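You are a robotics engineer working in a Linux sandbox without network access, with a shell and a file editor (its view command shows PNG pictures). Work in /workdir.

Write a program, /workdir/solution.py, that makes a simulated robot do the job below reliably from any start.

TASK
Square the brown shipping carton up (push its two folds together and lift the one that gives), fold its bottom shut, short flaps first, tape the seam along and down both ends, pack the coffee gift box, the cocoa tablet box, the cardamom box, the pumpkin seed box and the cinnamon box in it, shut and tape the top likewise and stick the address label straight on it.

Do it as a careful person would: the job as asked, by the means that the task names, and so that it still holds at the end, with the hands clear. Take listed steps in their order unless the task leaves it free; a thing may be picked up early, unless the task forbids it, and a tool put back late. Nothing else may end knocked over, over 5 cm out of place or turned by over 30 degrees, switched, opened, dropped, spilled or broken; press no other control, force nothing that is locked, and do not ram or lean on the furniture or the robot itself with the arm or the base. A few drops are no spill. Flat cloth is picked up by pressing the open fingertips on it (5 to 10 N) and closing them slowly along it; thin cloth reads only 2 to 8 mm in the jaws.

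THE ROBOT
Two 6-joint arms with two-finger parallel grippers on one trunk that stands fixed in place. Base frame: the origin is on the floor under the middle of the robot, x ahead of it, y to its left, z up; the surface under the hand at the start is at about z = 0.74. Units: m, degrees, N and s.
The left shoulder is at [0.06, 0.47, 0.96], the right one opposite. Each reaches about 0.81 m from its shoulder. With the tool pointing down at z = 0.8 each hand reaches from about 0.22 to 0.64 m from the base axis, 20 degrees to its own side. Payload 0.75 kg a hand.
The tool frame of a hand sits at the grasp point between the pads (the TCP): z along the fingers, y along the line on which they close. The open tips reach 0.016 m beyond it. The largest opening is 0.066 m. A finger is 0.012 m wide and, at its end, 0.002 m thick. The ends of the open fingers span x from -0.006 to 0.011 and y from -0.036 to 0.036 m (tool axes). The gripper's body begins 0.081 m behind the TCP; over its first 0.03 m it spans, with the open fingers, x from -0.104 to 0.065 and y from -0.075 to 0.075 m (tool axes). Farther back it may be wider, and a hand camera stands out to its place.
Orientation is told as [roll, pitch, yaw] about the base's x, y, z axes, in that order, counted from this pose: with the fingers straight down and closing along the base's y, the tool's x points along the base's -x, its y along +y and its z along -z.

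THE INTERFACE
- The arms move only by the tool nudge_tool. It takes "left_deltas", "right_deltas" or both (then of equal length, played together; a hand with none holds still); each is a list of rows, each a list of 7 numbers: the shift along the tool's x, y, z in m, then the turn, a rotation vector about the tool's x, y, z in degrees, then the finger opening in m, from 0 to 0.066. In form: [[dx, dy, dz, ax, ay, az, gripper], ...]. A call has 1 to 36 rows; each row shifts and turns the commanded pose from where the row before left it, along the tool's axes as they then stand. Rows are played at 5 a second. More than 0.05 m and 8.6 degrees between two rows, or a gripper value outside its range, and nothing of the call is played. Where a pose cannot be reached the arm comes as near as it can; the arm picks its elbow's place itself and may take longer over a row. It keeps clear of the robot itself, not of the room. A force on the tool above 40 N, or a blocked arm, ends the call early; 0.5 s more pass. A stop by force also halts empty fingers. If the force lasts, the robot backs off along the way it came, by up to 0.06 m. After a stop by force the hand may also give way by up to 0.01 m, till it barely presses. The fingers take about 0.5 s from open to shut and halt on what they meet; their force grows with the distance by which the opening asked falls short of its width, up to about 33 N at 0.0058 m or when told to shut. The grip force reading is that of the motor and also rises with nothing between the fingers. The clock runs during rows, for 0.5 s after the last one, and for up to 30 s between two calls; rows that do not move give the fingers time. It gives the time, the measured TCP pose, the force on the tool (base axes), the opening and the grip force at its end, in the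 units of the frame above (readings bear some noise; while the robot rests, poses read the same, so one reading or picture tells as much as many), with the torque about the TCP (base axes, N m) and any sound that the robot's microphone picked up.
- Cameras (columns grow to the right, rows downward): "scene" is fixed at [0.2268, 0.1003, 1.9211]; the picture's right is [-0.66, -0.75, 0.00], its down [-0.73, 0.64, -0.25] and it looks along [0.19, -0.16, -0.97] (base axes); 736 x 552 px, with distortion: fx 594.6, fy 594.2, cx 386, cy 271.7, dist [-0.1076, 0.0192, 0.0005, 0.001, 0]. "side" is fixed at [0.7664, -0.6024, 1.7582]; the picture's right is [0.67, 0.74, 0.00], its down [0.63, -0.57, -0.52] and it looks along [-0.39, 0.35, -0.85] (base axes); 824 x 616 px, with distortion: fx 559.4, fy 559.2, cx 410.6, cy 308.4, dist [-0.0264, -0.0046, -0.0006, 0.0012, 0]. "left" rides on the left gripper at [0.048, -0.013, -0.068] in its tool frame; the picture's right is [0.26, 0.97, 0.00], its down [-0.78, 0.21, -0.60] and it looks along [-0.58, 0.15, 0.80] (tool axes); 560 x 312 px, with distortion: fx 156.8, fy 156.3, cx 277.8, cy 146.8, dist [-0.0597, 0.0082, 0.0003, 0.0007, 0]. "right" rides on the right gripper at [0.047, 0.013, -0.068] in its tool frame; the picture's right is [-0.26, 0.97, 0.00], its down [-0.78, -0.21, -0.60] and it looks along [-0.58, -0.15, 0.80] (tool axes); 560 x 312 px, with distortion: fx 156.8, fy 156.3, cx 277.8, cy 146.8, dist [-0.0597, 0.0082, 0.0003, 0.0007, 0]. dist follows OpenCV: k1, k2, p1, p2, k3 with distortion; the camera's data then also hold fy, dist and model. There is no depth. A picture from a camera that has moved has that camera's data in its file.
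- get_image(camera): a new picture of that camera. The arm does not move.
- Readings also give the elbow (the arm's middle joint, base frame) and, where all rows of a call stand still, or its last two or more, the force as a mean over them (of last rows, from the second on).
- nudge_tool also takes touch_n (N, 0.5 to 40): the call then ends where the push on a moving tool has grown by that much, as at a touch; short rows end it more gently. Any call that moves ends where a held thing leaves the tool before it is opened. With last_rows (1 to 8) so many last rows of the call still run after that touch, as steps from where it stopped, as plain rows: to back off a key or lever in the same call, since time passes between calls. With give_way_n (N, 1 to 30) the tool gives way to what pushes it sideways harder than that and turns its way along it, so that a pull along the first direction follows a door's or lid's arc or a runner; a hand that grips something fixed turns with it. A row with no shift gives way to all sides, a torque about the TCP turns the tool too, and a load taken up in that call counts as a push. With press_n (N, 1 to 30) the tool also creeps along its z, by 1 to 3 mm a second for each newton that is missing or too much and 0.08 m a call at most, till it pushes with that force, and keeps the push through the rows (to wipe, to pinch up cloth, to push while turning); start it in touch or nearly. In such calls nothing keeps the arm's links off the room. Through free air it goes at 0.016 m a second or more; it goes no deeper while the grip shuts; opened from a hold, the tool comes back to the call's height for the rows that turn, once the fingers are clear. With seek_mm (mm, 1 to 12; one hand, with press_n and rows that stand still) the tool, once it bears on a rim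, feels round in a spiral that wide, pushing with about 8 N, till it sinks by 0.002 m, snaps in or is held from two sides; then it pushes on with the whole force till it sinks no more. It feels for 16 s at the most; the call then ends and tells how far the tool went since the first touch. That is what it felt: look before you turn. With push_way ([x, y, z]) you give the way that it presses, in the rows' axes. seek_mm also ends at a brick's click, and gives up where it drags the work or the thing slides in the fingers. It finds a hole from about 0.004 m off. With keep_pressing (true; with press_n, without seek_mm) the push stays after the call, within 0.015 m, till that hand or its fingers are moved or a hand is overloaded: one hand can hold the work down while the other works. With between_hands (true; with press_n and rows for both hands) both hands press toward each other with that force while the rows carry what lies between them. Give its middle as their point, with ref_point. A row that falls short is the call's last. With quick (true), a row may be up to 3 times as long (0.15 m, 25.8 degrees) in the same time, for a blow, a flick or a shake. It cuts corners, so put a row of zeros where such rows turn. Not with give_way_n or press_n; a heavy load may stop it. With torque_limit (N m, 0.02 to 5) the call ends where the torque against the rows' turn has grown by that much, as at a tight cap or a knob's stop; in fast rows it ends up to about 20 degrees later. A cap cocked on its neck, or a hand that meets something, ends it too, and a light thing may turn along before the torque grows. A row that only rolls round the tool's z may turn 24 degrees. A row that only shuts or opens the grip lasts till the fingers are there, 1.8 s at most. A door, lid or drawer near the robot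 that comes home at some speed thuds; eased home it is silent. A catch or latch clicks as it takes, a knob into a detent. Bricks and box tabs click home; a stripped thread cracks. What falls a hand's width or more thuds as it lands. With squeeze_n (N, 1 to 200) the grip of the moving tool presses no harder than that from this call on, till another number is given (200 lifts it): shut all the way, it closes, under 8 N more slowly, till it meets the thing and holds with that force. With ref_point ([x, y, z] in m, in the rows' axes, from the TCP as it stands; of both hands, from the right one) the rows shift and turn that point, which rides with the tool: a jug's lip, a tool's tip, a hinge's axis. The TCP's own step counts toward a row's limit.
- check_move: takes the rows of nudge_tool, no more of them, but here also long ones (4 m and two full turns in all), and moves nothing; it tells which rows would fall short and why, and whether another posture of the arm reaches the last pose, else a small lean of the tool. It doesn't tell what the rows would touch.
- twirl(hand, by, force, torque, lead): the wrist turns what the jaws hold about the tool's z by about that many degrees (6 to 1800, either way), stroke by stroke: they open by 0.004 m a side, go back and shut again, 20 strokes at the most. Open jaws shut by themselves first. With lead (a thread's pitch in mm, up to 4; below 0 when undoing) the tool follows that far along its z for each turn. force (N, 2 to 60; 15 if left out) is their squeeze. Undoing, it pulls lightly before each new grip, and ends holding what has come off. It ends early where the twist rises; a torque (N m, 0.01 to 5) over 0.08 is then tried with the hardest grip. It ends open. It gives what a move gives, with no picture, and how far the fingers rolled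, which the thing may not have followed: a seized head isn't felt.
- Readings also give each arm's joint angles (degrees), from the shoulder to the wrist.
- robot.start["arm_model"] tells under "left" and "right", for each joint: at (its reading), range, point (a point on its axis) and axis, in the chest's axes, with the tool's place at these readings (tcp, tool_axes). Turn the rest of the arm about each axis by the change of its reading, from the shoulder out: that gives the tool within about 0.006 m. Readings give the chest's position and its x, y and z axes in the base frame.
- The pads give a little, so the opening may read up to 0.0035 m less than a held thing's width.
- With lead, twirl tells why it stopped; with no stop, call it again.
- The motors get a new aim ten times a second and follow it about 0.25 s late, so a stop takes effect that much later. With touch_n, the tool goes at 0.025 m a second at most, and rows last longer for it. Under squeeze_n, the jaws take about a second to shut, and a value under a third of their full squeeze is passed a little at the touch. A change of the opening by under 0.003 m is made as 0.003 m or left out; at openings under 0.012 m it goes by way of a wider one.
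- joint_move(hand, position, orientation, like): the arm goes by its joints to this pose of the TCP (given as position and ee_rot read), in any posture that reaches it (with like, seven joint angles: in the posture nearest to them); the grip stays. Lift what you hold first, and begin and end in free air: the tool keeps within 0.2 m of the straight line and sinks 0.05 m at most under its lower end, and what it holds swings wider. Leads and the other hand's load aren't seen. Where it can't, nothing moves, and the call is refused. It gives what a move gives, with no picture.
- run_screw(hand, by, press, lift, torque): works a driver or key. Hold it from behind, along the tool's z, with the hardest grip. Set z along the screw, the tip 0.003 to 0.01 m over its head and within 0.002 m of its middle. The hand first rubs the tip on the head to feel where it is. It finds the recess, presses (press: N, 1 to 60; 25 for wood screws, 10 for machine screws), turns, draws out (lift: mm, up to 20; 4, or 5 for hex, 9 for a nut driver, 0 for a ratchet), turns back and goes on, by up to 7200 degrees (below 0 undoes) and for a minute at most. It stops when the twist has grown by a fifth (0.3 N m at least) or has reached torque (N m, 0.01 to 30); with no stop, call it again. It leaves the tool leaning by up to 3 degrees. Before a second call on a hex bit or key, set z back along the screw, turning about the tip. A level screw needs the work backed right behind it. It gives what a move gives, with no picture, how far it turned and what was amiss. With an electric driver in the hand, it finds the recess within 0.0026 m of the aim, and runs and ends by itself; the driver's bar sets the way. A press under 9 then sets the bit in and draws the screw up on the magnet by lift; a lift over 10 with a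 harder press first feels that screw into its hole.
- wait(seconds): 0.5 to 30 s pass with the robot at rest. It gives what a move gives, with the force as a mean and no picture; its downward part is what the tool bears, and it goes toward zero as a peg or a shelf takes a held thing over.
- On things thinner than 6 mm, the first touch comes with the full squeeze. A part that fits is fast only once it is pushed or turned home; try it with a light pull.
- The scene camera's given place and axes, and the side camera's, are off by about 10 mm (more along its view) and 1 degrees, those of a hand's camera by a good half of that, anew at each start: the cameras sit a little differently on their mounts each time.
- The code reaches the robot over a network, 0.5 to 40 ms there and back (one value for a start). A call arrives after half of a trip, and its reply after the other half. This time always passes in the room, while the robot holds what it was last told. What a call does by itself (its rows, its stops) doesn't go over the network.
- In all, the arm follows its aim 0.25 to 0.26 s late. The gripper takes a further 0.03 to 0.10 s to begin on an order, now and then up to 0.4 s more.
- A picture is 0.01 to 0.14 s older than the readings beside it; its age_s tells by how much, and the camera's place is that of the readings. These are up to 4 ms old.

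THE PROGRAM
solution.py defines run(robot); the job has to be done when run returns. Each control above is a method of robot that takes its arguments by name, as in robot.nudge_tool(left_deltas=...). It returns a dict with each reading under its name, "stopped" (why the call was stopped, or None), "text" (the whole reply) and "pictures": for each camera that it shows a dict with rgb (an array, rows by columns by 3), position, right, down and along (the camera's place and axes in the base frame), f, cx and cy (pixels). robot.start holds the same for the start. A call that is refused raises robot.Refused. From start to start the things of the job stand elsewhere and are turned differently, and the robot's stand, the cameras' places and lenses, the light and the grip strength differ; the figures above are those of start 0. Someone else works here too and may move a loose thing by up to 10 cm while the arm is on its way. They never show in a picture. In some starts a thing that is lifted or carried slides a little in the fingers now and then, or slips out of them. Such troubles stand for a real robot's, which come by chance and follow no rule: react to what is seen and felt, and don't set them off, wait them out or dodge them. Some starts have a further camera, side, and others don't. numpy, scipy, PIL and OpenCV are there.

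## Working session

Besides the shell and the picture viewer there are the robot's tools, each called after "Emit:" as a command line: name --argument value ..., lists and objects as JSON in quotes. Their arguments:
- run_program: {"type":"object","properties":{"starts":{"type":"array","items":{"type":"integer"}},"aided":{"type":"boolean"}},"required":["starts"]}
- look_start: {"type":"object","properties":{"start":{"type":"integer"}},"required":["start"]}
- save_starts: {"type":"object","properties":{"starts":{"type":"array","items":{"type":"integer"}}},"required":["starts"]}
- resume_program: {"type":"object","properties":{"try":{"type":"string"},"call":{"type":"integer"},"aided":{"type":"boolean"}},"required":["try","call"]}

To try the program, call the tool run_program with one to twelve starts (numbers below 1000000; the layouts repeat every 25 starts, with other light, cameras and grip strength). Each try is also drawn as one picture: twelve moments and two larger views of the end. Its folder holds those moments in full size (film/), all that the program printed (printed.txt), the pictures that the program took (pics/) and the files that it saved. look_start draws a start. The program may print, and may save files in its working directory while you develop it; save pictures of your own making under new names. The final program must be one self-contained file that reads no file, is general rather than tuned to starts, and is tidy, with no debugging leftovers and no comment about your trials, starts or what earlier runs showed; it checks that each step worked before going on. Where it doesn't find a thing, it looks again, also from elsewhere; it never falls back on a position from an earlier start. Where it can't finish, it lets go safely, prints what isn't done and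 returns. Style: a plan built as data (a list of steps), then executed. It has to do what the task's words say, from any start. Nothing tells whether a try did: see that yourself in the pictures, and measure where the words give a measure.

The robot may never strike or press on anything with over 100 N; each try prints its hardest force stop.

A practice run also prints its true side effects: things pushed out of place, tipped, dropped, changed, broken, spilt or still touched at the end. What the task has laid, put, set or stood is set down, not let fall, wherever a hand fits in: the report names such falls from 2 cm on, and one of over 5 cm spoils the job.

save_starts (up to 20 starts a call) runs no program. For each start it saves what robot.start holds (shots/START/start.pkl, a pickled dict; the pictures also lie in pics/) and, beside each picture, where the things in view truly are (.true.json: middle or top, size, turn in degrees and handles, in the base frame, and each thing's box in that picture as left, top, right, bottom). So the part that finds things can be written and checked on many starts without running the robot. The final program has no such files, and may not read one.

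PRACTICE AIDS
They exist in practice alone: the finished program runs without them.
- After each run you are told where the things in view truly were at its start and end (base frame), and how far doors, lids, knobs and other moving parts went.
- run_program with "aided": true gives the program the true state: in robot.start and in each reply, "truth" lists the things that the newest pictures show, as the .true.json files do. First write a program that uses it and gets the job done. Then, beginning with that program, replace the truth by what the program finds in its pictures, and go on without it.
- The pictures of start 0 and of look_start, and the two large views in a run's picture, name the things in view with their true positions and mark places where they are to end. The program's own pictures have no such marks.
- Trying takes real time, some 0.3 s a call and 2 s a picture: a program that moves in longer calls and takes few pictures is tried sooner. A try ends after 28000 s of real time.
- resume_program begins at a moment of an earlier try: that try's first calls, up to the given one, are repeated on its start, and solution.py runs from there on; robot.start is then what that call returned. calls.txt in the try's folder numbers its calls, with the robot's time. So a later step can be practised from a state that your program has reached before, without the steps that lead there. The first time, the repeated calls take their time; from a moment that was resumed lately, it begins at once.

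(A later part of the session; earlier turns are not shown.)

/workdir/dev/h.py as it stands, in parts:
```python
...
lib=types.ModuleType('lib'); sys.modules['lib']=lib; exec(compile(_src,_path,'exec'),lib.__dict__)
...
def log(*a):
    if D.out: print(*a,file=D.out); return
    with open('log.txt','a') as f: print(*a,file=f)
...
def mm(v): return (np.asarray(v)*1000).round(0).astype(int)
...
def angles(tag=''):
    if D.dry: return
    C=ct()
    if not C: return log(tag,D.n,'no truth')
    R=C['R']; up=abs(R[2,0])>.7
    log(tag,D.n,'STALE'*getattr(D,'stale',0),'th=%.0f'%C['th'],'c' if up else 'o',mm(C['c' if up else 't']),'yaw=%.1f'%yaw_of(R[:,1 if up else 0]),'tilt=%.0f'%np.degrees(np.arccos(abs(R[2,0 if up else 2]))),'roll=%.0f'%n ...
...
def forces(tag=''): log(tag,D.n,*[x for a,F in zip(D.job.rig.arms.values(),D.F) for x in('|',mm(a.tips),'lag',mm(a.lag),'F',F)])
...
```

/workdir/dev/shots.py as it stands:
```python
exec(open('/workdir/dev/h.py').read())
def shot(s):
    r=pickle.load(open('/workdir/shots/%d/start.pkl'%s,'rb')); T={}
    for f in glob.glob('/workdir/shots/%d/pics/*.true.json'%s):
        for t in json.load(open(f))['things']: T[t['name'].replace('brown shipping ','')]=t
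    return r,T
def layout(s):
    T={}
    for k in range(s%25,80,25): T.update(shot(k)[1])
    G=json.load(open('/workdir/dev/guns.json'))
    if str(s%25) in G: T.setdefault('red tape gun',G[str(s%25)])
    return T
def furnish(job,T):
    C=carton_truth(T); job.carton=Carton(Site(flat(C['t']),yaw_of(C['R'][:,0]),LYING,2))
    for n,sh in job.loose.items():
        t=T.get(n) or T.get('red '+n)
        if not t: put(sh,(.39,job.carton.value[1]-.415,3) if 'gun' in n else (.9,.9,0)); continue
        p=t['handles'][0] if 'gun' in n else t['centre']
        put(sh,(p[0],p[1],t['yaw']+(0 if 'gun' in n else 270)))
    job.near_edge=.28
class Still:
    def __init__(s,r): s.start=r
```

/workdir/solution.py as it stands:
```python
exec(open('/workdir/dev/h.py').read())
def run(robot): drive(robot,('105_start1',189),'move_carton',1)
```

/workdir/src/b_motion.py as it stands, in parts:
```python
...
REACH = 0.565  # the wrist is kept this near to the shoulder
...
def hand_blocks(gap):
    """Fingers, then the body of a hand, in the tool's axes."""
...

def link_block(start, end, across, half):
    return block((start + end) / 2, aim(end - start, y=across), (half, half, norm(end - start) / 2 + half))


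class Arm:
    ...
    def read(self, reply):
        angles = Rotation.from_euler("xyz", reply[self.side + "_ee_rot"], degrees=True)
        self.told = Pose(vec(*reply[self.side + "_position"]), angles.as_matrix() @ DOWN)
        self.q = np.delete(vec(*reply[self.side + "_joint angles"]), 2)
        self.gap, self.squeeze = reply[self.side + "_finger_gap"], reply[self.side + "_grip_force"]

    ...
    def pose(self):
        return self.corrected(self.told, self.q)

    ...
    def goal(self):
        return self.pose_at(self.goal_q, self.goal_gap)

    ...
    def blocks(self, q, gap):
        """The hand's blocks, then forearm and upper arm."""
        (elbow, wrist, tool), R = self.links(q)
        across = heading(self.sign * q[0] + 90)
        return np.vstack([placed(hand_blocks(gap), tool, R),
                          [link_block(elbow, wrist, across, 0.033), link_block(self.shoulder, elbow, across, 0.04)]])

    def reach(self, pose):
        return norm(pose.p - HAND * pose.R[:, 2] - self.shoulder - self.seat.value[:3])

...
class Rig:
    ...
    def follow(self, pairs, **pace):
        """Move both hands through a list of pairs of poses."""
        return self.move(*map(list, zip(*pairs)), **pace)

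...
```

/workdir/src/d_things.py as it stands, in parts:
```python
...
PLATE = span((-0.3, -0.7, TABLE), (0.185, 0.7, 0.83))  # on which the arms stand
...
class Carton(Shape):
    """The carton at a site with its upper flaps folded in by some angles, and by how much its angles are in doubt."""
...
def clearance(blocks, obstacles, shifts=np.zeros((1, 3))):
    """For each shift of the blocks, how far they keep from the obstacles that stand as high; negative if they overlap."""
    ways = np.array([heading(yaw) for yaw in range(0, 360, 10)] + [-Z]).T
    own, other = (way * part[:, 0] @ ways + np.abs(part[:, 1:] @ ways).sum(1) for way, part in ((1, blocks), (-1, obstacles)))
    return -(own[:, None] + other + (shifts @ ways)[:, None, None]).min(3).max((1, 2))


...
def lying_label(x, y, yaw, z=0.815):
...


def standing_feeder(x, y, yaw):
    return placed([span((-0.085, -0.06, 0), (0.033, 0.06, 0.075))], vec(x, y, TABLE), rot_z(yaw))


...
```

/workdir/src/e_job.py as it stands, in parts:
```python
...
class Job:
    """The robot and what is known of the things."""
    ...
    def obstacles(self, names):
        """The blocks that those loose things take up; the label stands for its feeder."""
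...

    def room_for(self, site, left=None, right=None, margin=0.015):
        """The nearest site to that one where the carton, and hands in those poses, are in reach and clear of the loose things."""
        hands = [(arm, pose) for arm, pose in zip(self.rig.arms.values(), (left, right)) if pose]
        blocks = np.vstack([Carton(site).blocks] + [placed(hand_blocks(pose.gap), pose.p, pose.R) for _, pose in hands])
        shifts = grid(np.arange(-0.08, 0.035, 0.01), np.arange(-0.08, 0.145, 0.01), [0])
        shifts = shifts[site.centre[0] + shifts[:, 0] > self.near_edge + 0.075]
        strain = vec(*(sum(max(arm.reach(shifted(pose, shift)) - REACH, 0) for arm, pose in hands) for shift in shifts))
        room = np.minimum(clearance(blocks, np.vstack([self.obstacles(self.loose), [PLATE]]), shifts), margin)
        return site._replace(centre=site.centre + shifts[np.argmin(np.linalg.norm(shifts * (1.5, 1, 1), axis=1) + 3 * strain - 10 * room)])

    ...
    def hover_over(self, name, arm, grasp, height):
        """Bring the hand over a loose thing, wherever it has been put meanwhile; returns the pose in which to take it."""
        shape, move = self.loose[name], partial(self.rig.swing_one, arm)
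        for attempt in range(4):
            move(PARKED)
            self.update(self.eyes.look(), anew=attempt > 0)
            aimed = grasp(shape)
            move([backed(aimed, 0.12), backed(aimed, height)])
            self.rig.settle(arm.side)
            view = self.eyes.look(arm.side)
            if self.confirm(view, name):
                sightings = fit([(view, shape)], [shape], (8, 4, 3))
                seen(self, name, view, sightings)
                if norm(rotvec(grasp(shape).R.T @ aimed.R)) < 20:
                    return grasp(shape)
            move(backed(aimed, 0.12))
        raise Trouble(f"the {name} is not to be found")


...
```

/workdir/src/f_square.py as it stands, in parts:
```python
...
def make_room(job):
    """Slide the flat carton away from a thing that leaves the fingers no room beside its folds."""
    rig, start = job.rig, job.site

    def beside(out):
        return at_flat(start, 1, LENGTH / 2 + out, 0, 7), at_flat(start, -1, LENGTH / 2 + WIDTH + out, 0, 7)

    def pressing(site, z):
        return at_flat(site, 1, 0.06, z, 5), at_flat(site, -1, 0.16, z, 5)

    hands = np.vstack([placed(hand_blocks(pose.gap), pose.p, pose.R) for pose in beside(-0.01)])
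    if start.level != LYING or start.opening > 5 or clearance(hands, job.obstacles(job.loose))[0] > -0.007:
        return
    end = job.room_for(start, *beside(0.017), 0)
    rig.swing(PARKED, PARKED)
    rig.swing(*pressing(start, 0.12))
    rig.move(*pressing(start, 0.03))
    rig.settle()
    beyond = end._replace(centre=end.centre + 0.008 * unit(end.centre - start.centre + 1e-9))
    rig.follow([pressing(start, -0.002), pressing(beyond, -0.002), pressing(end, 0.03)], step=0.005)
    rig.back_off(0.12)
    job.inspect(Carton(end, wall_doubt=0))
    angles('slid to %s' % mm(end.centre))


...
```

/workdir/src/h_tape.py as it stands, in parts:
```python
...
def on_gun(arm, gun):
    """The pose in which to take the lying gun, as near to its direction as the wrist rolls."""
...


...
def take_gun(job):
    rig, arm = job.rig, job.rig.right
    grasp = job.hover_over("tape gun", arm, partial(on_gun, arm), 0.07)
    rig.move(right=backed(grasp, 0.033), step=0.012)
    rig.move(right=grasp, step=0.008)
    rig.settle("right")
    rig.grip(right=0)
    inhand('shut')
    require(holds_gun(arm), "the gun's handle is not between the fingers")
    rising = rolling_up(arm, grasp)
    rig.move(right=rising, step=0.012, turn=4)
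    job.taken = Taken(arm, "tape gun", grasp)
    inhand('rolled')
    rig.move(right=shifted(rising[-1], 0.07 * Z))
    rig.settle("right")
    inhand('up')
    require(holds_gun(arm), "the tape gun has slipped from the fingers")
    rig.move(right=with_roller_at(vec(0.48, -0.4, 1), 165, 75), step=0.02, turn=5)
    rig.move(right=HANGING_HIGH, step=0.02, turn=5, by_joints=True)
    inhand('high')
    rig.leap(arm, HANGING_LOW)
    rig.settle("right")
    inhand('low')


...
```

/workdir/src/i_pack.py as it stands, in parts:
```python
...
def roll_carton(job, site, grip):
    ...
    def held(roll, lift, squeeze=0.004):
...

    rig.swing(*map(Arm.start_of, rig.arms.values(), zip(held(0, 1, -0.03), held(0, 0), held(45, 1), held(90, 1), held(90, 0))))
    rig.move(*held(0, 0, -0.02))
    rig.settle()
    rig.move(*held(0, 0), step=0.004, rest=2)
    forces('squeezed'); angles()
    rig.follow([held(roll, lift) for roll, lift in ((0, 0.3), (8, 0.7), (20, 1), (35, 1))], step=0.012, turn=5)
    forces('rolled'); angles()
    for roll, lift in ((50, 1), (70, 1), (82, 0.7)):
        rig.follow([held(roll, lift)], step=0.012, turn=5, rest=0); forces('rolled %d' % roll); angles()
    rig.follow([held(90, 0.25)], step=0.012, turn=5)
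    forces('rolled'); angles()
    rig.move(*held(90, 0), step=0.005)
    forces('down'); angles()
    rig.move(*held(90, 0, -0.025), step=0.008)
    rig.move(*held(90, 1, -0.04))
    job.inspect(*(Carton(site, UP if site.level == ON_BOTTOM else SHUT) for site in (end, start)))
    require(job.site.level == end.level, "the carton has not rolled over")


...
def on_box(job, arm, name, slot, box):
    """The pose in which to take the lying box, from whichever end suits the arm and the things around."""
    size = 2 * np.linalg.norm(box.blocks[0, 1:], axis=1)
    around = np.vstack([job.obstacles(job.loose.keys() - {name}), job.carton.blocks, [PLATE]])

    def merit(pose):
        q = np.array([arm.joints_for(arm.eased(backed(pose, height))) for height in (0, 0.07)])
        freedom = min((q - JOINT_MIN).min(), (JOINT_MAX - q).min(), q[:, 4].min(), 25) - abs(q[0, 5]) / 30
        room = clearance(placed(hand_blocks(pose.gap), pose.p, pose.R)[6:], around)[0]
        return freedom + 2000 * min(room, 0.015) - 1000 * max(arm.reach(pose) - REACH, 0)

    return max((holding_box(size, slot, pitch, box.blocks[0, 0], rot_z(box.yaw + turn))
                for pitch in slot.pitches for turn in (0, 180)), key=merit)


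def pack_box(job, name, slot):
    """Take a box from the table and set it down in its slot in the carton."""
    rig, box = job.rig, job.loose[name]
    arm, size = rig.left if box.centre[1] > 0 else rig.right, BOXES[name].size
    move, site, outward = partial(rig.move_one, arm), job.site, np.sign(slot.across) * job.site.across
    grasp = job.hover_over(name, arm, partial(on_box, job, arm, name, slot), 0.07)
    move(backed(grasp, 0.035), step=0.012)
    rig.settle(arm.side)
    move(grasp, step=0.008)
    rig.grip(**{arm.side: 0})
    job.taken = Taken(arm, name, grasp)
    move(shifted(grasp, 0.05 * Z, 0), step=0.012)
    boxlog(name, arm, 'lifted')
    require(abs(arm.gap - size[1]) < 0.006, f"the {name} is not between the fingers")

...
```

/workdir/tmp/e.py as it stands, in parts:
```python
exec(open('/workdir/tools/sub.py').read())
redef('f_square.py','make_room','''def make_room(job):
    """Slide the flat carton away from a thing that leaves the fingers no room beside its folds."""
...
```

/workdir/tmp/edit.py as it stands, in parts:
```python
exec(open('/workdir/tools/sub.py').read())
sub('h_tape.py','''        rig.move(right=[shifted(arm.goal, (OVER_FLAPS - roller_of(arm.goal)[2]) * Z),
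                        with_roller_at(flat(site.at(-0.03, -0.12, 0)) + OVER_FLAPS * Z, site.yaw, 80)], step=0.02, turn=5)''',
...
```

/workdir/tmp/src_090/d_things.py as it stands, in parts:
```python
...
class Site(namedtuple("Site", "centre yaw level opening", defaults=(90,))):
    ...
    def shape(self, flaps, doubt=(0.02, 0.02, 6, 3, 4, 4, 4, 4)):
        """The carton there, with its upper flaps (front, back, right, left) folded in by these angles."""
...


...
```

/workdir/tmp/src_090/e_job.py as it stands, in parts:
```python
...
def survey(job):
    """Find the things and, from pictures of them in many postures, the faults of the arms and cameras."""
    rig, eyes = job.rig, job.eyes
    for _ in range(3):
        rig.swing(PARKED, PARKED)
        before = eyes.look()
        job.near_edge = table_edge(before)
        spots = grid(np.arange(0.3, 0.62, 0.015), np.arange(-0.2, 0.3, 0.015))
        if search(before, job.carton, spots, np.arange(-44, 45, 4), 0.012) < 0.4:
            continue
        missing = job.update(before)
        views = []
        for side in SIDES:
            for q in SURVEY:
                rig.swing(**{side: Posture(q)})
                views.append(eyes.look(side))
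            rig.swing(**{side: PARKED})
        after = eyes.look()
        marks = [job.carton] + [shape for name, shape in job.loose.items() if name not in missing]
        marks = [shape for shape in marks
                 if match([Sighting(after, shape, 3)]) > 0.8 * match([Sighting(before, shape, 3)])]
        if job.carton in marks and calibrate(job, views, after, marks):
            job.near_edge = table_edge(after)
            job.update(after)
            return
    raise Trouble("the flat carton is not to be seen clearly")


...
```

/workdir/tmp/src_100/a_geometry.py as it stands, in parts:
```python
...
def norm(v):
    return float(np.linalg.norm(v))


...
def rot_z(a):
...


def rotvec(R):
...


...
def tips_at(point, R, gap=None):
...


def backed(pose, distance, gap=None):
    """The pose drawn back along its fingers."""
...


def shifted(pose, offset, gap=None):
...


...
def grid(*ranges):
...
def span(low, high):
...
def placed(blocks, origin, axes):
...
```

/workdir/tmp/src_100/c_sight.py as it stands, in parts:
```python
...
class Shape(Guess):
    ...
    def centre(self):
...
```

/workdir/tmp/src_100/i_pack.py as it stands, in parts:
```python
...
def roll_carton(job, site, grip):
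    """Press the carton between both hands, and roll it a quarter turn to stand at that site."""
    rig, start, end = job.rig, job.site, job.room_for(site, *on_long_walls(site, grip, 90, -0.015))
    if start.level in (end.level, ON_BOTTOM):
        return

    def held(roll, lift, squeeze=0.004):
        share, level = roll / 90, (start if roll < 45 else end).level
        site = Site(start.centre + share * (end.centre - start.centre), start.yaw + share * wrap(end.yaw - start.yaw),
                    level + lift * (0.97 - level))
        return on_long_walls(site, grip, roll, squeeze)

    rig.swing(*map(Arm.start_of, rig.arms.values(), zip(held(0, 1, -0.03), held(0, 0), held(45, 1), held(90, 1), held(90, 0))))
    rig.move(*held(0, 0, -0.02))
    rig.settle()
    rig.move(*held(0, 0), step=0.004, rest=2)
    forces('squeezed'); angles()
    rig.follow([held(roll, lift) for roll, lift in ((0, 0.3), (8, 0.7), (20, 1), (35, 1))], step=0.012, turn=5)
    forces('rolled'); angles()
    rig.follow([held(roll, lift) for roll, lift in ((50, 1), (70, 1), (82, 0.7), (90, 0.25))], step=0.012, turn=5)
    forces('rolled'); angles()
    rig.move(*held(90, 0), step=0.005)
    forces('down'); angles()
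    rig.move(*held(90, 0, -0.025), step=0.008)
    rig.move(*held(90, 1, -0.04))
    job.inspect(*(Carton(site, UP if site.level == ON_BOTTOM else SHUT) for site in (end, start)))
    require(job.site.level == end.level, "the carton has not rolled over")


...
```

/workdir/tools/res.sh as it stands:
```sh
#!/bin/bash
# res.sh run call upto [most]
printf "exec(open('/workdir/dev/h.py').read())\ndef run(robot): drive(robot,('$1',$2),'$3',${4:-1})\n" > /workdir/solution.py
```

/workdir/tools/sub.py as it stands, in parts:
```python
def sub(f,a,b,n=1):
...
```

```bash
cd /workdir; python - <<'EOF'
exec(open('/workdir/tools/sub.py').read())
sub('i_pack.py','''    for roll, lift in ((50, 1), (70, 1), (82, 0.7)):
        rig.follow([held(roll, lift)], step=0.012, turn=5, rest=0); forces('rolled %d' % roll); angles()
    rig.follow([held(90, 0.25)], step=0.012, turn=5)
''','''    rig.follow([held(roll, lift) for roll, lift in ((50, 1), (70, 1), (82, 0.7), (90, 0.25))], step=0.012, turn=5)
''')
sub('d_things.py','''    return placed([span((-0.085, -0.06, 0), (0.033, 0.06, 0.075))], vec(x, y, TABLE), rot_z(yaw))''',
'''    return np.vstack([placed([span((-0.085, -0.06, 0), (0.033, 0.06, 0.075))], vec(x, y, TABLE), rot_z(yaw)), lying_label(x, y, yaw)])''')
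sub('b_motion.py','''def link_block(''','''def hand_at(pose):
    return placed(hand_blocks(pose.gap), pose.p, pose.R)


def link_block(''')
sub('b_motion.py','''np.vstack([placed(hand_blocks(gap), tool, R),''','''np.vstack([hand_at(Pose(tool, R, gap)),''')
sub('e_job.py','''[placed(hand_blocks(pose.gap), pose.p, pose.R) for _, pose in hands]''','''[hand_at(pose) for _, pose in hands]''')
sub('f_square.py','''np.vstack([placed(hand_blocks(pose.gap), pose.p, pose.R) for pose in beside(-0.01)])''','''np.vstack([hand_at(pose) for pose in beside(-0.01)])''')
sub('e_job.py','''    def room_for(''','''    def all_but(self, name):
        return np.vstack([self.obstacles(self.loose.keys() - {name}), self.carton.blocks, [PLATE]])

    def room_for(''')
sub('i_pack.py','''    around = np.vstack([job.obstacles(job.loose.keys() - {name}), job.carton.blocks, [PLATE]])
''','')
sub('i_pack.py','''clearance(placed(hand_blocks(pose.gap), pose.p, pose.R)[6:], around)[0]''','''clearance(hand_at(pose), job.all_but(name))[0]''')
sub('i_pack.py','''def pack_box(''','''def drag_clear(job, arm, name, grasp):
    """Press on a box and slide it to the nearest place where the fingers fit beside it."""
    box, others, move = job.loose[name], job.all_but(name), partial(job.rig.move_one, arm)
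    shifts = grid(np.arange(-0.08, 0.085, 0.01), np.arange(-0.08, 0.085, 0.01), [0])
    shifts = shifts[box.centre[0] + shifts[:, 0] > job.near_edge + 0.06]
    room = np.minimum(clearance(hand_at(grasp), others, shifts), 0.015)
    room += sum(np.minimum(clearance(box.blocks, others, share * shifts), 0.005) for share in (0.3, 0.6, 1))
    strain = vec(*(max(arm.reach(shifted(grasp, shift)) - REACH, 0) for shift in shifts))
    shift = shifts[np.argmax(10 * room - np.linalg.norm(shifts, axis=1) - 3 * strain)]
    top = tips_at(box.blocks[0, 0] + box.blocks[0, 3], grasp.R, 0.02)
    move([top._replace(p=arm.goal.p), backed(top, 0.015)], step=0.012)
    move([shifted(top, -0.012 * Z), shifted(top, 1.15 * shift - 0.012 * Z), shifted(top, shift + 0.02 * Z)], step=0.005)
    move(backed(shifted(top, shift), 0.11))
    log('dragged', mm(shift))


def pack_box(''')
sub('i_pack.py','''    grasp = job.hover_over(name, arm, partial(on_box, job, arm, name, slot), 0.07)
''','''    for _ in range(3):
        grasp = job.hover_over(name, arm, partial(on_box, job, arm, name, slot), 0.07)
        log('room', mm(clearance(hand_at(grasp), job.all_but(name))))
        if clearance(hand_at(grasp), job.all_but(name))[0] > -0.003:
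            break
        drag_clear(job, arm, name, grasp)
''')
EOF
cat > tmp/boxroom.py <<'EOF'
exec(open('/workdir/dev/shots.py').read())
for s in range(25):
    job=Job(Still(shot(s)[0])); T=layout(s); furnish(job,T); st=job.site; job.near_edge=min(.28,st.centre[0]-.14)
    job.carton=Carton(job.room_for(lib.PACKING_SITE)); o=[]
    for name,slot in lib.SLOTS.items():
        box=job.loose[name]; arm=job.rig.left if box.centre[1]>0 else job.rig.right
        g=on_box(job,arm,name,slot,box); o.append(int(mm(clearance(hand_at(g),job.all_but(name))[0]))); del job.loose[name]
    print(s,o,end=' | ')
EOF
python tmp/boxroom.py
```

```text
0 [8, 71, 49, 66, 16] | 1 [37, 60, 131, 35, 29] | 2 [35, 65, 26, 118, 25] | 3 [23, -21, 49, 60, 35] | 4 [7, 51, 80, 27, 36] | 5 [38, 32, 125, 40, 69] | 6 [32, 14, 19, 16, -1] | 7 [123, 8, -1, 56, 16] | 8 [18, -12, 126, 68, 8] | 9 [35, 24, 10, 20, 69] | 10 [-5, 28, 39, 27, 92] | 11 [33, 63, 39, 16, 30] | 12 [74, 35, 49, 50, 16] | 13 [28, 16, 35, 20, 91] | 14 [12, 74, 56, 50, 82] | 15 [-1, 52, 54, 29, 105] | 16 [33, 77, 2, 40, 31] | 17 [18, 30, 78, 7, -13] | 18 [34, 63, 47, 50, 76] | 19 [57, 52, 97, 16, 155] | 20 [9, 52, 16, 50, 47] | 21 [69, -3, 40, 100, 14] | 22 [-2, 23, 59, 19, 30] | 23 [13, 12, 103, 62, 28] | 24 [12, 44, -15, 11, 14] | 
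```

```bash
cd /workdir; tools/res.sh 105_start5 232 none 2
```

```text
(no output)
```

Emit:
resume_program --try "105_start5" --call 232 --aided true

```text
start 5: the program ran to its end; ended at 714 s after 68 calls; force stops 0; side effects: none; picture: runs/108_start5/film.png
truly, at the start (base frame, m): brown shipping carton middle [0.498, 0.154, 0.742], turned -87.0 degrees; coffee gift box middle [0.571, 0.541, 0.76], turned -14.0 degrees; brown shipping carton inside top [0.454, 0.152, 0.828], turned -87.0 degrees; cocoa tablet box middle [0.489, 0.349, 0.758], turned 142.0 degrees; cardamom box middle [0.39, 0.556, 0.755], turned 162.0 degrees; pumpkin seed box middle [0.459, -0.443, 0.756], turned 77.0 degrees; cinnamon box middle [0.622, -0.407, 0.754], turned 111.0 degrees; address label middle [0.63, 0.41, 0.815], turned -90.0 degrees; brown shipping carton back bottom flap middle [0.412, -0.02, 0.752], turned to 0.0 degrees (shut 90.0, open 0.0); brown shipping carton back wall middle [0.506, -0.016, 0.752], turned to 178.0 degrees (shut 90.0, open 0.0); brown shipping carton front bottom flap middle [0.404, 0.15, 0.742], turned to 0.0 degrees (shut 90.0, open 0.0); brown shipping carton left bottom flap middle [0.407, 0.185, 0.749], turned to 0.0 degrees (shut 90.0, open 0.0); brown shipping carton back top flap middle [0.599, -0.012, 0.752], turned to 0.0 degrees (shut 90.0, open 0.0); red tape gun middle [0.529, -0.228, 0.769], turned 5.0 degrees; brown shipping carton left wall middle [0.497, 0.189, 0.749], turned to 2.0 degrees (shut 90.0, open 0.0); brown shipping carton left top flap middle [0.587, 0.193, 0.749], turned to 0.0 degrees (shut 90.0, open 0.0)
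truly, at the end (base frame, m): brown shipping carton middle [0.367, -0.077, 0.792], turned 158.0 degrees; coffee gift box middle [0.438, -0.062, 0.767], turned -113.0 degrees; brown shipping carton inside top [0.399, 0.004, 0.748], turned 158.0 degrees; cocoa tablet box middle [0.531, 0.405, 0.758], turned 143.0 degrees; cardamom box middle [0.39, 0.556, 0.755], turned 162.0 degrees; pumpkin seed box middle [0.459, -0.443, 0.756], turned 77.0 degrees; cinnamon box middle [0.622, -0.407, 0.754], turned 111.0 degrees; address label middle [0.63, 0.41, 0.815], turned -90.0 degrees
truly, parts that move: brown shipping carton back bottom flap turns from 90 (shut) to 0 (open) degrees: 0 at the start, -4.3 to 90.4 on the way, 90.1 at the end; brown shipping carton back wall turns from 90 (shut) to 0 (open) degrees: 178 at the start, 45 to 178 on the way, 88 at the end; brown shipping carton front bottom flap turns from 90 (shut) to 0 (open) degrees: 0 at the start, -1.5 to 90.3 on the way, 90.2 at the end; brown shipping carton left bottom flap turns from 90 (shut) to 0 (open) degrees: 0 at the start, -0.4 to 172 on the way, 89.9 at the end; brown shipping carton back top flap turns from 90 (shut) to 0 (open) degrees: 0 at the start, -3.2 to 4.2 on the way, 1.2 at the end; brown shipping carton left wall turns from 90 (shut) to 0 (open) degrees: 2 at the start, 2 to 135 on the way, 92 at the end; brown shipping carton left top flap turns from 90 (shut) to 0 (open) degrees: 0 at the start, -1.3 to 1.6 on the way, 1.2 at the end; brown shipping carton front top flap turns from 90 (shut) to 0 (open) degrees: 0 at the start, -0.5 to 5.2 on the way, 1.4 at the end
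Trouble: the cocoa tablet box is not to be found
Trouble: the cocoa tablet box is not to be found
```

```bash
cd /workdir; head -22 runs/108*/log.txt | cut -c1-140; python tools/brief.py 108
```

```text
MARK 232 pack_box_coco
  confirm 238 coco hand 0.83
  over 238 coco [528 409] 53 err [1 2] -0.3 match 0.46
  confirm 245 coco hand 0.83
  over 245 coco [528 409] 53 err [1 2] -0.3 match 0.46
  confirm 251 coco hand 0.83
  over 251 coco [528 409] 53 err [1 2] -0.3 match 0.46
  confirm 258 coco hand 0.84
  over 258 coco [527 409] 53 err [1 2] -0.3 match 0.45
TROUBLE 259 pack_box_coco the cocoa tablet box is not to be found
at 259  th=92 c [397   5 792] yaw=-21.7 tilt=0 roll=180 bb=90 lag [ 1  2 -7] [5 0 6]
PRINT Trouble: the cocoa tablet box is not to be found
MARK 259 let_go
done 0s 266 STALE th=92 c [397   5 792] yaw=-21.7 tilt=0 roll=180 lag [2 1 3] [ 3  0 -1]
MARK 266 review
  seen 270 [395   6] [158  89   3   0   0  -2] err [-2  2] yaw -0.1 th -3.2 match 0.78 0.86 0.94
  seen 270 [451 -18] [158  89   4  -1  32  40] err [ 54 -23] yaw -0.6 th -2.9 match 0.31 0.36 0.32
  seen 270 [395   6] [158  89   3   1  90  90] err [-1  2] yaw -0.2 th -3.3 match 0.66 0.64 0.73
  seen 270 [451 -23] [154  98  82  89  87  91] err [ 54 -28] yaw -3.8 th 5.6 match 0.24 0.11 0.16
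  confirm 270 coco scene 0.51
done 9s 271 STALE th=92 c [397   5 792] yaw=-21.7 tilt=0 roll=180 rb=90 lag [2 3 4] [3 1 1]
MARK 271 pack_box_coco
== 108_start5
  @ pack_box_coco 232
      confirm 245 coco hand 0.83
      over 245 coco [528 409] 53 err [1 2] -0.3 match 0.46
      confirm 251 coco hand 0.83
      over 251 coco [528 409] 53 err [1 2] -0.3 match 0.46
      confirm 258 coco hand 0.84
      over 258 coco [527 409] 53 err [1 2] -0.3 match 0.45
     TROUBLE 259 pack_box_coco the cocoa tablet box is not to be found
     at 259 th=92 c [397 5 792] yaw=-21.7 roll=180 bb=90 lag [1 2 -7] [5 0 6]
  @ pack_box_coco 271
      confirm 283 coco hand 0.83
      over 283 coco [528 409] 53 err [1 2] -0.3 match 0.49
      confirm 289 coco hand 0.84
      over 289 coco [528 409] 53 err [1 2] -0.3 match 0.49
      confirm 295 coco hand 0.84
      over 295 coco [528 409] 53 err [1 2] -0.2 match 0.47
     TROUBLE 296 pack_box_coco the cocoa tablet box is not to be found
     at 296 th=92 c [397 5 792] yaw=-21.7 roll=180 bb=90 rb=90 lag [-2 -1 -6] [1 1 0]
    | last let_go
```

```bash
cd /workdir; python - <<'EOF'
exec(open('/workdir/tools/sub.py').read())
sub('e_job.py','''            aimed = grasp(shape)
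''','''            aimed, centre, yaw = grasp(shape), shape.centre, shape.yaw
''')
sub('e_job.py','''                if norm(rotvec(grasp(shape).R.T @ aimed.R)) < 20:
                    return grasp(shape)
''','''                turn = rot_z(shape.yaw - yaw)
                return Pose(shape.centre + turn @ (aimed.p - centre), turn @ aimed.R, aimed.gap)
''')
sub('h_tape.py','''    grasp = job.hover_over("tape gun", arm, partial(on_gun, arm), 0.07)
''','''    job.hover_over("tape gun", arm, partial(on_gun, arm), 0.07)
    grasp = on_gun(arm, job.loose["tape gun"])
''')
sub('i_pack.py','''partial(on_box, job, arm, name, slot), 0.07)''','''partial(on_box, job, arm, name, slot), 0.078)''')
EOF
sed -n 1,140p src/c_sight.py; tools/res.sh 105_start5 232 none 2
```

```text
# --------------------------------------------------------------------------- pictures

WORK_AREA = grid(np.arange(0.3, 0.72, 0.01), np.arange(-0.65, 0.65, 0.01), [TABLE])


def covers(blocks, eye, rays):
    """Whether each ray from the eye meets any of the blocks."""
    hit = np.zeros(len(rays), bool)
    for centre, inverse in zip(blocks[:, 0], np.linalg.inv(blocks[:, 1:])):
        start, way = ((eye - centre) @ inverse)[:, None], inverse.T @ rays.T + 1e-12
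        one, other = (-1 - start) / way, (1 - start) / way
        hit |= np.maximum(np.minimum(one, other).max(0), 0) < np.maximum(one, other).min(0)
    return hit


class View:
    """One picture, its camera, and its colours told relative to the blue of the table."""

    def __init__(self, picture, arm, guesses):
        self.rgb = picture["rgb"].astype(np.float32)
        self.focal = vec(picture["f"], picture.get("fy", picture["f"]))
        self.centre = vec(picture["cx"], picture["cy"])
        self.dist = vec(*picture.get("dist", [0] * 5))
        self.given = Pose(vec(*picture["position"]), np.array([picture["right"], picture["down"], picture["along"]]).T)
        self.arm, self.guesses = arm, guesses
        if arm:
            self.told, self.q, self.gap = arm.told, arm.q, arm.gap
            self.given = Pose((self.given.p - arm.told.p) @ arm.told.R, arm.told.R.T @ self.given.R)
        self.state = self.tool = self.eye = self.axes = self.colours = None
        self.shades = {}
        self.place()

    def place(self):
        """Put the camera where the guesses have it: the first moves it on its mount, the last with its hand."""
        state = np.concatenate([guess.value for guess in self.guesses])
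        if not np.array_equal(state, self.state):
            self.state, self.eye, self.axes = state, self.given.p + state[:3], rotation(state[3:6]) @ self.given.R
            if self.arm:
                p, R, _ = self.arm.corrected(self.told, self.q)
                self.tool = Pose(p + state[-6:-3], rotation(state[-3:]) @ R)
                self.eye, self.axes = self.tool.p + self.tool.R @ self.eye, self.tool.R @ self.axes

    def project(self, points):
        local = (points - self.eye) @ self.axes
        x, y = np.clip(local[..., :2] / np.maximum(local[..., 2:], 1e-3), -3.5, 3.5).T
        k1, k2, p1, p2, k3 = self.dist
        r = x * x + y * y
        radial = 1 + r * (k1 + r * (k2 + r * k3))
        return np.array([x * radial + 2 * p1 * x * y + p2 * (r + 2 * x * x),
                         y * radial + p1 * (r + 2 * y * y) + 2 * p2 * x * y]).T * self.focal + self.centre

    def rays(self, pixels):
        ideal = ((np.asarray(pixels, float) - self.centre) / self.focal).reshape(-1, 1, 2)
        plain = cv2.undistortPointsIter(ideal, np.eye(3), self.dist, None, None, (cv2.TERM_CRITERIA_COUNT, 20, 0))
        return np.insert(plain[:, 0], 2, 1, axis=1) @ self.axes.T

    def sample(self, image, pixels):
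        """The image's values at pixels, given as an array of rows of points."""
        parts = [cv2.remap(image, np.float32(pixels[at:at + 30000]), None, cv2.INTER_LINEAR) for at in range(0, len(pixels), 30000)]
        return np.concatenate(parts) if parts else np.zeros(pixels.shape[:2] + image.shape[2:])

    def hide(self, blocks):
        """Note which pixels the blocks stand before."""
        height, width = self.rgb.shape[:2]
        pixels = grid(np.arange(2, height, 4), np.arange(2, width, 4))[:, ::-1]
        covered = covers(blocks, self.eye, self.rays(pixels)).reshape(len(range(2, height, 4)), -1)
        clear = cv2.resize(np.float32(~covered), (width, height))
        clear[[0, -1]] = clear[:, [0, -1]] = 0
        self.shades["clear"] = cv2.erode(np.float32(clear > 0.5), np.ones((7, 7)))

    def shows(self, points):
        ahead = (points - self.eye) @ self.axes[:, 2] > 0.02
        return ahead & (self.sample(self.shades["clear"], self.project(points)[:, None])[:, 0] > 0.5)

    def balance(self, table=None):
        """Tell each pixel's log red and log blue over green and its light relative to the table's; returns these."""
        logs = np.log(cv2.GaussianBlur(self.rgb, (0, 0), 0.7) + 8)
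        colours = np.dstack([logs[..., 0] - logs[..., 1], logs[..., 2] - logs[..., 1], logs.mean(2)])
        shown = WORK_AREA[self.shows(WORK_AREA)]
        if len(shown) > 100:
            seen = self.sample(colours, self.project(shown)[:, None])[:, 0]
            seen = seen[seen[:, 2] > np.percentile(seen[:, 2], 90) - 0.8]
            blueness = seen[:, 1] - seen[:, 0]
            if table is None:
                table = np.median(seen[blueness > np.percentile(blueness, 85) - 0.15], axis=0)
            alike = seen[np.linalg.norm(seen[:, :2] - table[:2], axis=1) < 0.12]
            if len(alike) > 30:
                table = vec(*table[:2], np.median(alike[:, 2]))
        self.colours = np.float32(colours - table)
        return table

    def shade(self, name):
        """How much each pixel is of the named colour, from 0 to 1."""
        if name not in self.shades:
            self.shades[name] = 1 - self.shade(name[4:]) if name.startswith("not ") \
                else np.float32(COLOURS[name](*self.colours.transpose(2, 0, 1)))
        return self.shades[name]


COLOURS = {
    "table": lambda red, blue, light: (ramp(np.abs(red - blue + 0.04 + 0.05 * light), 0.2, 0.13) * ramp(np.abs(red + blue), 0.17, 0.09)
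                                       * ramp(light, -1.4, -1.1)),
    "card": lambda red, blue, light: (ramp(red - blue, 0.3, 0.45) * ramp(red - blue, 1.6, 1.35) * ramp(red, -0.05, 0.05)
                                      * ramp(blue + 0.6 * red, 0.05, -0.05) * ramp(light, -1.5, -1.2)),
    "red": lambda red, blue, light: ramp(red + 0.6 * blue, 0.35, 0.55),
    "tape": lambda red, blue, light: ramp(red - blue, 0.85, 1.15),
    "dark": lambda red, blue, light: ramp(light, -0.55, -0.85),
    "white": lambda red, blue, light: ramp(light, -0.25, 0.05) * ramp(red - blue, 0.06, 0.12) * ramp(red - blue, 0.62, 0.5),
}


class Shape(Guess):
    """A thing made of blocks, which follow from some numbers; the first three are x, y and yaw."""

    def __init__(self, build, colours, value, spread):
        super().__init__(value, spread)
        self.build, self.colours, self.built = build, colours, (None, None)

    @property
    def blocks(self):
        if self.built[0] != tuple(self.value):
            self.built = tuple(self.value), self.build(*self.value)
        return self.built[1]

    @property
    def centre(self):
        return flat(self.value)

    @property
    def yaw(self):
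        return self.value[2]

    def outline(self, view, spacing=0.008):
        """A function that gives points along its outline in the view; their tangents, and the way outward."""
        blocks, index, local, along = self.blocks, [], [], []
        for number, lengths in enumerate(np.linalg.norm(blocks[:, 1:], axis=2)):
            for axis, count in enumerate((2 * lengths / spacing).astype(int)):
                for corner in ((1, 1), (1, -1), (-1, 1), (-1, -1)):
```

Emit:
resume_program --try "105_start5" --call 232 --aided true

```text
start 5: the program ran to its end; ended at 1257 s after 279 calls; force stops 0; side effects: enc gun on the floor; picture: runs/109_start5/film.png
truly, at the start (base frame, m): brown shipping carton middle [0.498, 0.154, 0.742], turned -87.0 degrees; coffee gift box middle [0.571, 0.541, 0.76], turned -14.0 degrees; brown shipping carton inside top [0.454, 0.152, 0.828], turned -87.0 degrees; cocoa tablet box middle [0.489, 0.349, 0.758], turned 142.0 degrees; cardamom box middle [0.39, 0.556, 0.755], turned 162.0 degrees; pumpkin seed box middle [0.459, -0.443, 0.756], turned 77.0 degrees; cinnamon box middle [0.622, -0.407, 0.754], turned 111.0 degrees; address label middle [0.63, 0.41, 0.815], turned -90.0 degrees; brown shipping carton back bottom flap middle [0.412, -0.02, 0.752], turned to 0.0 degrees (shut 90.0, open 0.0); brown shipping carton back wall middle [0.506, -0.016, 0.752], turned to 178.0 degrees (shut 90.0, open 0.0); brown shipping carton front bottom flap middle [0.404, 0.15, 0.742], turned to 0.0 degrees (shut 90.0, open 0.0); brown shipping carton left bottom flap middle [0.407, 0.185, 0.749], turned to 0.0 degrees (shut 90.0, open 0.0); brown shipping carton back top flap middle [0.599, -0.012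, 0.752], turned to 0.0 degrees (shut 90.0, open 0.0); red tape gun middle [0.529, -0.228, 0.769], turned 5.0 degrees; brown shipping carton left wall middle [0.497, 0.189, 0.749], turned to 2.0 degrees (shut 90.0, open 0.0); brown shipping carton left top flap middle [0.587, 0.193, 0.749], turned to 0.0 degrees (shut 90.0, open 0.0)
truly, at the end (base frame, m): brown shipping carton middle [0.382, -0.116, 0.792], turned 157.0 degrees; cocoa tablet box middle [0.348, -0.053, 0.765], turned 66.0 degrees; cardamom box middle [0.39, 0.024, 0.762], turned 67.0 degrees; pumpkin seed box middle [0.487, -0.016, 0.763], turned -114.0 degrees; cinnamon box middle [0.479, -0.022, 0.793], turned 67.0 degrees; address label middle [0.434, -0.001, 0.845], turned -114.0 degrees
truly, parts that move: brown shipping carton back bottom flap turns from 90 (shut) to 0 (open) degrees: 0 at the start, 0 to 90.1 on the way, 90 at the end; brown shipping carton back wall turns from 90 (shut) to 0 (open) degrees: 178 at the start, 88 to 178 on the way, 88.1 at the end; brown shipping carton front bottom flap turns from 90 (shut) to 0 (open) degrees: 0 at the start, 0 to 90.2 on the way, 90 at the end; brown shipping carton left bottom flap turns from 90 (shut) to 0 (open) degrees: 0 at the start, 0 to 89.9 on the way, 89.7 at the end; brown shipping carton back top flap turns from 90 (shut) to 0 (open) degrees: 0 at the start, -1.2 to 90.3 on the way, 90.3 at the end; brown shipping carton left wall turns from 90 (shut) to 0 (open) degrees: 2 at the start, 2 to 92 on the way, 91.9 at the end; brown shipping carton left top flap turns from 90 (shut) to 0 (open) degrees: 0 at the start, 0 to 101.5 on the way, 90 at the end; brown shipping carton front top flap turns from 90 (shut) to 0 (open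) degrees: 1.4 at the start, -6.9 to 90.3 on the way, 90.1 at the end
Trouble: the back flap does not lie on the short ones
```

```bash
cd /workdir; head -16 runs/109*/log.txt | cut -c1-140; python tools/brief.py 109
```

```text
MARK 232 pack_box_coco
  confirm 238 coco hand 0.85
  over 238 coco [527 410] 53 err [1 2] 0.6 match 0.51
room [-21]
dragged [-50   0   0]
  confirm 243 coco scene 0.00
  confirm 246 coco hand 0.93
  over 246 coco [476 407] 53 err [-2  0] 0.3 match 0.60
room [20]
   coco lifted 252 hand [ 9 -1 14] tilt 1 lag [ 3  1 -5] gap 0.0515
   coco over 255 hand [11 -2 16] tilt 22 at [ 34 -22 239] yaw 0 lag [0 0 0] gap 0.0515
   coco in 256 hand [10 -1 16] tilt 21 at [ 57 -41  39] yaw -1 slid [-2 -3] lag [-1  1  5] gap 0.0515
   coco down 257 hand [10 -1 16] tilt 21 at [ 55 -42  28] yaw -1 slid [-2 -3] lag [-3 -1  6] gap 0.0515
   coco open 258 hand [10 -1 26] tilt 0 at [ 56 -47  18] yaw -1 slid [-2 -3] lag [-2 -1  5] gap 0.0657
   coco out 259 hand [ 37  58 228] tilt 0 at [ 56 -47  18] yaw -1 slid [-2 -3] lag [-2  0 -1] gap 0.0657
  seen 261 [396   9] [158  89   0   0   0   0] err [0 4] yaw -0.9 th -3.1 match 0.78
== 109_start5
   lid 98 0.311
  @ fold_top_short_flaps 333
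      right tips [11 -1 -29] lag [6 3 13] slid [-3 -4] -1.4
     trap 342 th=92 c [423 -51 792] yaw=-9.6 roll=180 bb=90 fb=90 rb=90 bt=8 lt=87 rt=112 lag [5 10 1] [0 0 13]
     narrow 343 th=92 c [422 -56 792] yaw=-7.1 roll=180 bb=90 fb=90 rb=90 bt=5 lt=87 rt=94 lag [1 6 0] [0 -1 13]
     right out 346 th=92 c [419 -65 792] yaw=-4.3 roll=180 bb=90 fb=90 rb=90 bt=4 lt=85 rt=67 lag [1 1 8] [-1 5 -1]
      seen 347 [419 -63] [176 88 0 88 90 90] err [0 2] yaw 0.2 th -4.1 match 0.85
     lid 98 0.31161833
     TROUBLE 347 fold_top_short_flaps the back flap does not lie on the short ones
     at 347 th=92 c [419 -65 792] yaw=-4.3 roll=180 bb=90 fb=90 bt=4 lt=85 rt=67 lag [1 1 8] [-1 5 -1]
   let_go:REACH 348; tape_near_end:SND 443 snap rip; put_gun_back:STOP 453 row 16 (right hand): the held thing left the tool; the comman; put_gun_back:SND 453 thud thud; put_gun_back:SND 454 thud;  orange [0.21 0.21 0.21 0.2 0.19 0.19 0.18 0.18 0.18 0.17 0.16 0.14]; label 0.95 [0 40] -0.14; The carton is done | last rub_label
```

```bash
cd /workdir; grep -A14 "MARK 333" runs/109*/log.txt | cut -c1-170 | sed 's/ [bflr]b=9[0-9]//g'; sed -n '/MARK.*take_gun/,/MARK.*check_tape/p' runs/109*/log.txt | cut -c1-150 | tr -s ' '
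```

```text
MARK 333 fold_top_short_flaps
both 338  th=92 c [425 -18 792] yaw=-23.0 tilt=0 roll=180 lt=90 rt=90 lag [6 0 5] [-2  5 16]
   right tips [-12  15   0] lag [ 4  3 16] slid [-2 -3] -1.3
wedge 339  th=92 c [425 -18 792] yaw=-23.0 tilt=0 roll=180 ft=-4 lt=94 rt=112 lag [4 2 3] [-3  7 13]
   right tips [ 11   0 -28] lag [ 6  5 13] slid [-2 -3] -1.3
left out 340  th=92 c [425 -19 792] yaw=-23.1 tilt=0 roll=180 ft=-4 lt=94 rt=112 lag [ 2  1 -8] [-4  5 13]
   right tips [ 11  -1 -29] lag [ 6  3 13] slid [-3 -4] -1.4
trap 342  th=92 c [423 -51 792] yaw=-9.6 tilt=0 roll=180 bt=8 lt=87 rt=112 lag [ 5 10  1] [ 0  0 13]
narrow 343  th=92 c [422 -56 792] yaw=-7.1 tilt=0 roll=180 bt=5 lt=87 rt=94 lag [1 6 0] [ 0 -1 13]
right out 346  th=92 c [419 -65 792] yaw=-4.3 tilt=0 roll=180 bt=4 lt=85 rt=67 lag [1 1 8] [-1  5 -1]
  seen 347 [419 -63] [176  88   0  88  90  90] err [0 2] yaw 0.2 th -4.1 match 0.85
lid 98 0.31161833
TROUBLE 347 fold_top_short_flaps the back flap does not lie on the short ones
at 347  th=92 c [419 -65 792] yaw=-4.3 tilt=0 roll=180 bt=4 lt=85 rt=67 lag [1 1 8] [-1  5 -1]
PRINT Trouble: the back flap does not lie on the short ones
MARK 396 take_gun
 confirm 402 tape hand 0.79
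 over 402 tape [ 442 -247] 4 err [4 0] 0.1 match 0.79
shut 406 roller in hand [180 28 -2] turn [-0. -0.2 -0.7] gap 0.0218 lag [ 0 -1 -1] [ 27 41 85 0 52 -156]
rolled 407 roller in hand [176 25 -7] turn [ 0.5 2.7 -0.9] gap 0.0218 lag [2 1 0] [ -6 35 109 82 95 -172]
up 410 roller in hand [176 27 -7] turn [ 0.5 2.7 -0.5] gap 0.0218 lag [0 1 2] [ -6 25 109 83 97 -161]
high 412 roller in hand [174 31 -5] turn [ 0.4 2.2 -0.2] gap 0.0218 lag [ 0 3 -3] [20 0 64 0 26 0]
low 415 roller in hand [174 29 -4] turn [ 0.4 2. -0.3] gap 0.0218 lag [-1 0 1] [ 20 0 118 0 -28 0]
done 1s 415 th=92 c [417 -40 792] yaw=-22.6 tilt=0 roll=180 bb=90 bt=90 ft=90 lt=90 rt=90 lag [ 4 -11 30] [-1 0 1]
MARK 415 tape_far_end
 seen 418 [415 -39] [157 89 90 90 90 90] err [-2 1] yaw -0.6 th -3.1 match 0.73
measured [181 28 0] ['0.42', '0.60'] 419 roller in hand [180 29 -1] turn [0.1 0.8 0. ] gap 0.0218 lag [ 0 -1 0] [ 20 31 79 -75 -50 62]
 421 want [-139 20] 84 true [-137 -4 20] al 82 ax [1 0] lag [-13 -5 -11] slid [-2 0] 0.6 fl 90 90 90 rips 2
 422 want [-139 38] 83 true [-138 -4 34] al 80 ax [1 0] lag [-12 -5 -11] slid [-2 0] 0.6 fl 90 90 90 rips 0
 423 want [-139 56] 82 true [-137 -2 51] al 79 ax [1 0] lag [-12 -4 -13] slid [-2 0] 0.6 fl 90 90 90 rips 1
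 424 want [-116 90] 83 true [-117 -2 84] al 83 ax [-1 0] lag [ -4 1 -11] slid [-2 0] 0.6 fl 90 90 90 rips 0
 seen 425 [415 -39] [157 89 90 90 90 90] err [-2 1] yaw -0.5 th -3.2 match 0.62
measured [193 25 1] ['0.45', '0.53'] 426 roller in hand [189 27 2] turn [-0. -0.2 -0.9] gap 0.0218 lag [ 4 0 -11] [ 26 24 94 -62 -50 46]
 427 want [-116 70] 80 true [-113 -5 71] al 81 ax [ 0 -2] lag [-4 -1 8] slid [-3 0] 0.5 fl 90 90 90 rips 1
 428 want [-90 70] 76 true [-85 -5 71] al 77 ax [ 0 -1] lag [-3 -1 7] slid [-3 0] 0.5 fl 90 90 90 rips 1
done 1s 428 th=92 c [417 -40 792] yaw=-22.6 tilt=0 roll=180 bb=90 bt=90 ft=90 lt=90 rt=90 lag [ 4 -11 30] [ 3 -2 7]
MARK 428 tape_seam
 432 want [-60 70] 69.0 true [-50 -1 71] al 71 ax [ 0 -2] lag [-3 0 7] slid [-3 0] 0.5 fl 90 90 90 rips 2
 433 want [-29 70] 62.0 true [-20 -2 71] al 64 ax [-1 -2] lag [-4 0 8] slid [-3 0] 0.5 fl 90 90 90 rips 1
 434 want [ 2 70] 55.0 true [13 -1 71] al 58 ax [ 0 -1] lag [-4 1 8] slid [-3 0] 0.5 fl 90 90 90 rips 2
 435 want [33 70] 48.0 true [42 -1 71] al 50 ax [ 0 -1] lag [-4 2 9] slid [-3 0] 0.5 fl 90 90 90 rips 1
 436 want [64 70] 41.0 true [71 -2 70] al 43 ax [ 0 -1] lag [-5 1 10] slid [-3 0] 0.5 fl 90 90 90 rips 2
 437 want [95 70] 34.0 true [97 -2 71] al 34 ax [ 0 -1] lag [-5 2 7] slid [-3 0] 0.5 fl 90 90 90 rips 1
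 seen 438 [416 -39] [157 89 90 90 90 90] err [-1 1] yaw -0.4 th -3.3 match 0.61
done 1s 438 th=92 c [417 -40 792] yaw=-22.6 tilt=0 roll=180 bb=90 bt=90 ft=90 lt=90 rt=90 lag [ 6 -3 21] [ 5 -1 7]
MARK 438 tape_near_end
 439 want [145 60] 30 true [158 -3 51] al 34 ax [1 1] lag [-3 1 -1] slid [-1 0] 0.4 fl 90 90 90 rips 1
 440 want [139 38] 30 true [139 -6 29] al 34 ax [1 1] lag [1 2 2] slid [-1 0] 0.4 fl 90 90 90 rips 0
 441 want [139 38] 30 true [138 -6 29] al 34 ax [1 1] lag [6 1 3] slid [-1 0] 0.4 fl 90 90 90 rips 1
 442 want [139 22] 30 true [140 -10 10] al 35 ax [1 2] lag [6 0 3] slid [-1 0] 0.4 fl 90 90 90 rips 1
SND 443 snap rip
 443 want [139 6] 30 true [139 -9 -4] al 34 ax [1 1] lag [5 1 4] slid [-1 0] 0.4 fl 90 90 90 rips 1
 444 want [139 18] 38 true [139 -11 2] al 42 ax [2 2] lag [ 0 1 -8] slid [-1 0] 0.4 fl 90 90 90 rips 1
 445 want [139 15] 46 true [139 -11 3] al 50 ax [1 3] lag [-1 0 -6] slid [-1 0] 0.4 fl 90 90 90 rips 0
SND 446 snap
 446 want [139 12] 52 true [140 -11 1] al 55 ax [1 2] lag [ 0 0 -6] slid [-1 0] 0.4 fl 90 90 90 rips 0
done 0s 448 th=92 c [417 -40 792] yaw=-22.6 tilt=0 roll=180 bb=90 bt=90 ft=90 lt=90 rt=90 lag [ 1 1 -5] [ 2 2 -6]
MARK 448 put_gun_back
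STOP 453 stopped in row 16 (right hand): the held thing left the tool; the commanded pose is now th
SND 453 thud thud
SND 454 thud
over 456 roller in hand [-141 -146 -17] turn [-1.1 9.5 33.7] gap 0.0 lag [ 0 0 -1] [ -7 25 109 83 97 -160]
laid 458 roller in hand [ 26 111 -431] turn [ 39.6 -75.5 62.4] gap 0.0 lag [-3 -2 -7] [ 28 40 88 1 52 -155]
done 0s 461 STALE th=92 c [417 -40 792] yaw=-22.6 tilt=0 roll=180 bb=90 bt=90 ft=90 lt=90 rt=90 lag [-3 -2 -2] [-1 1 0]
MARK 461 check_tape
```

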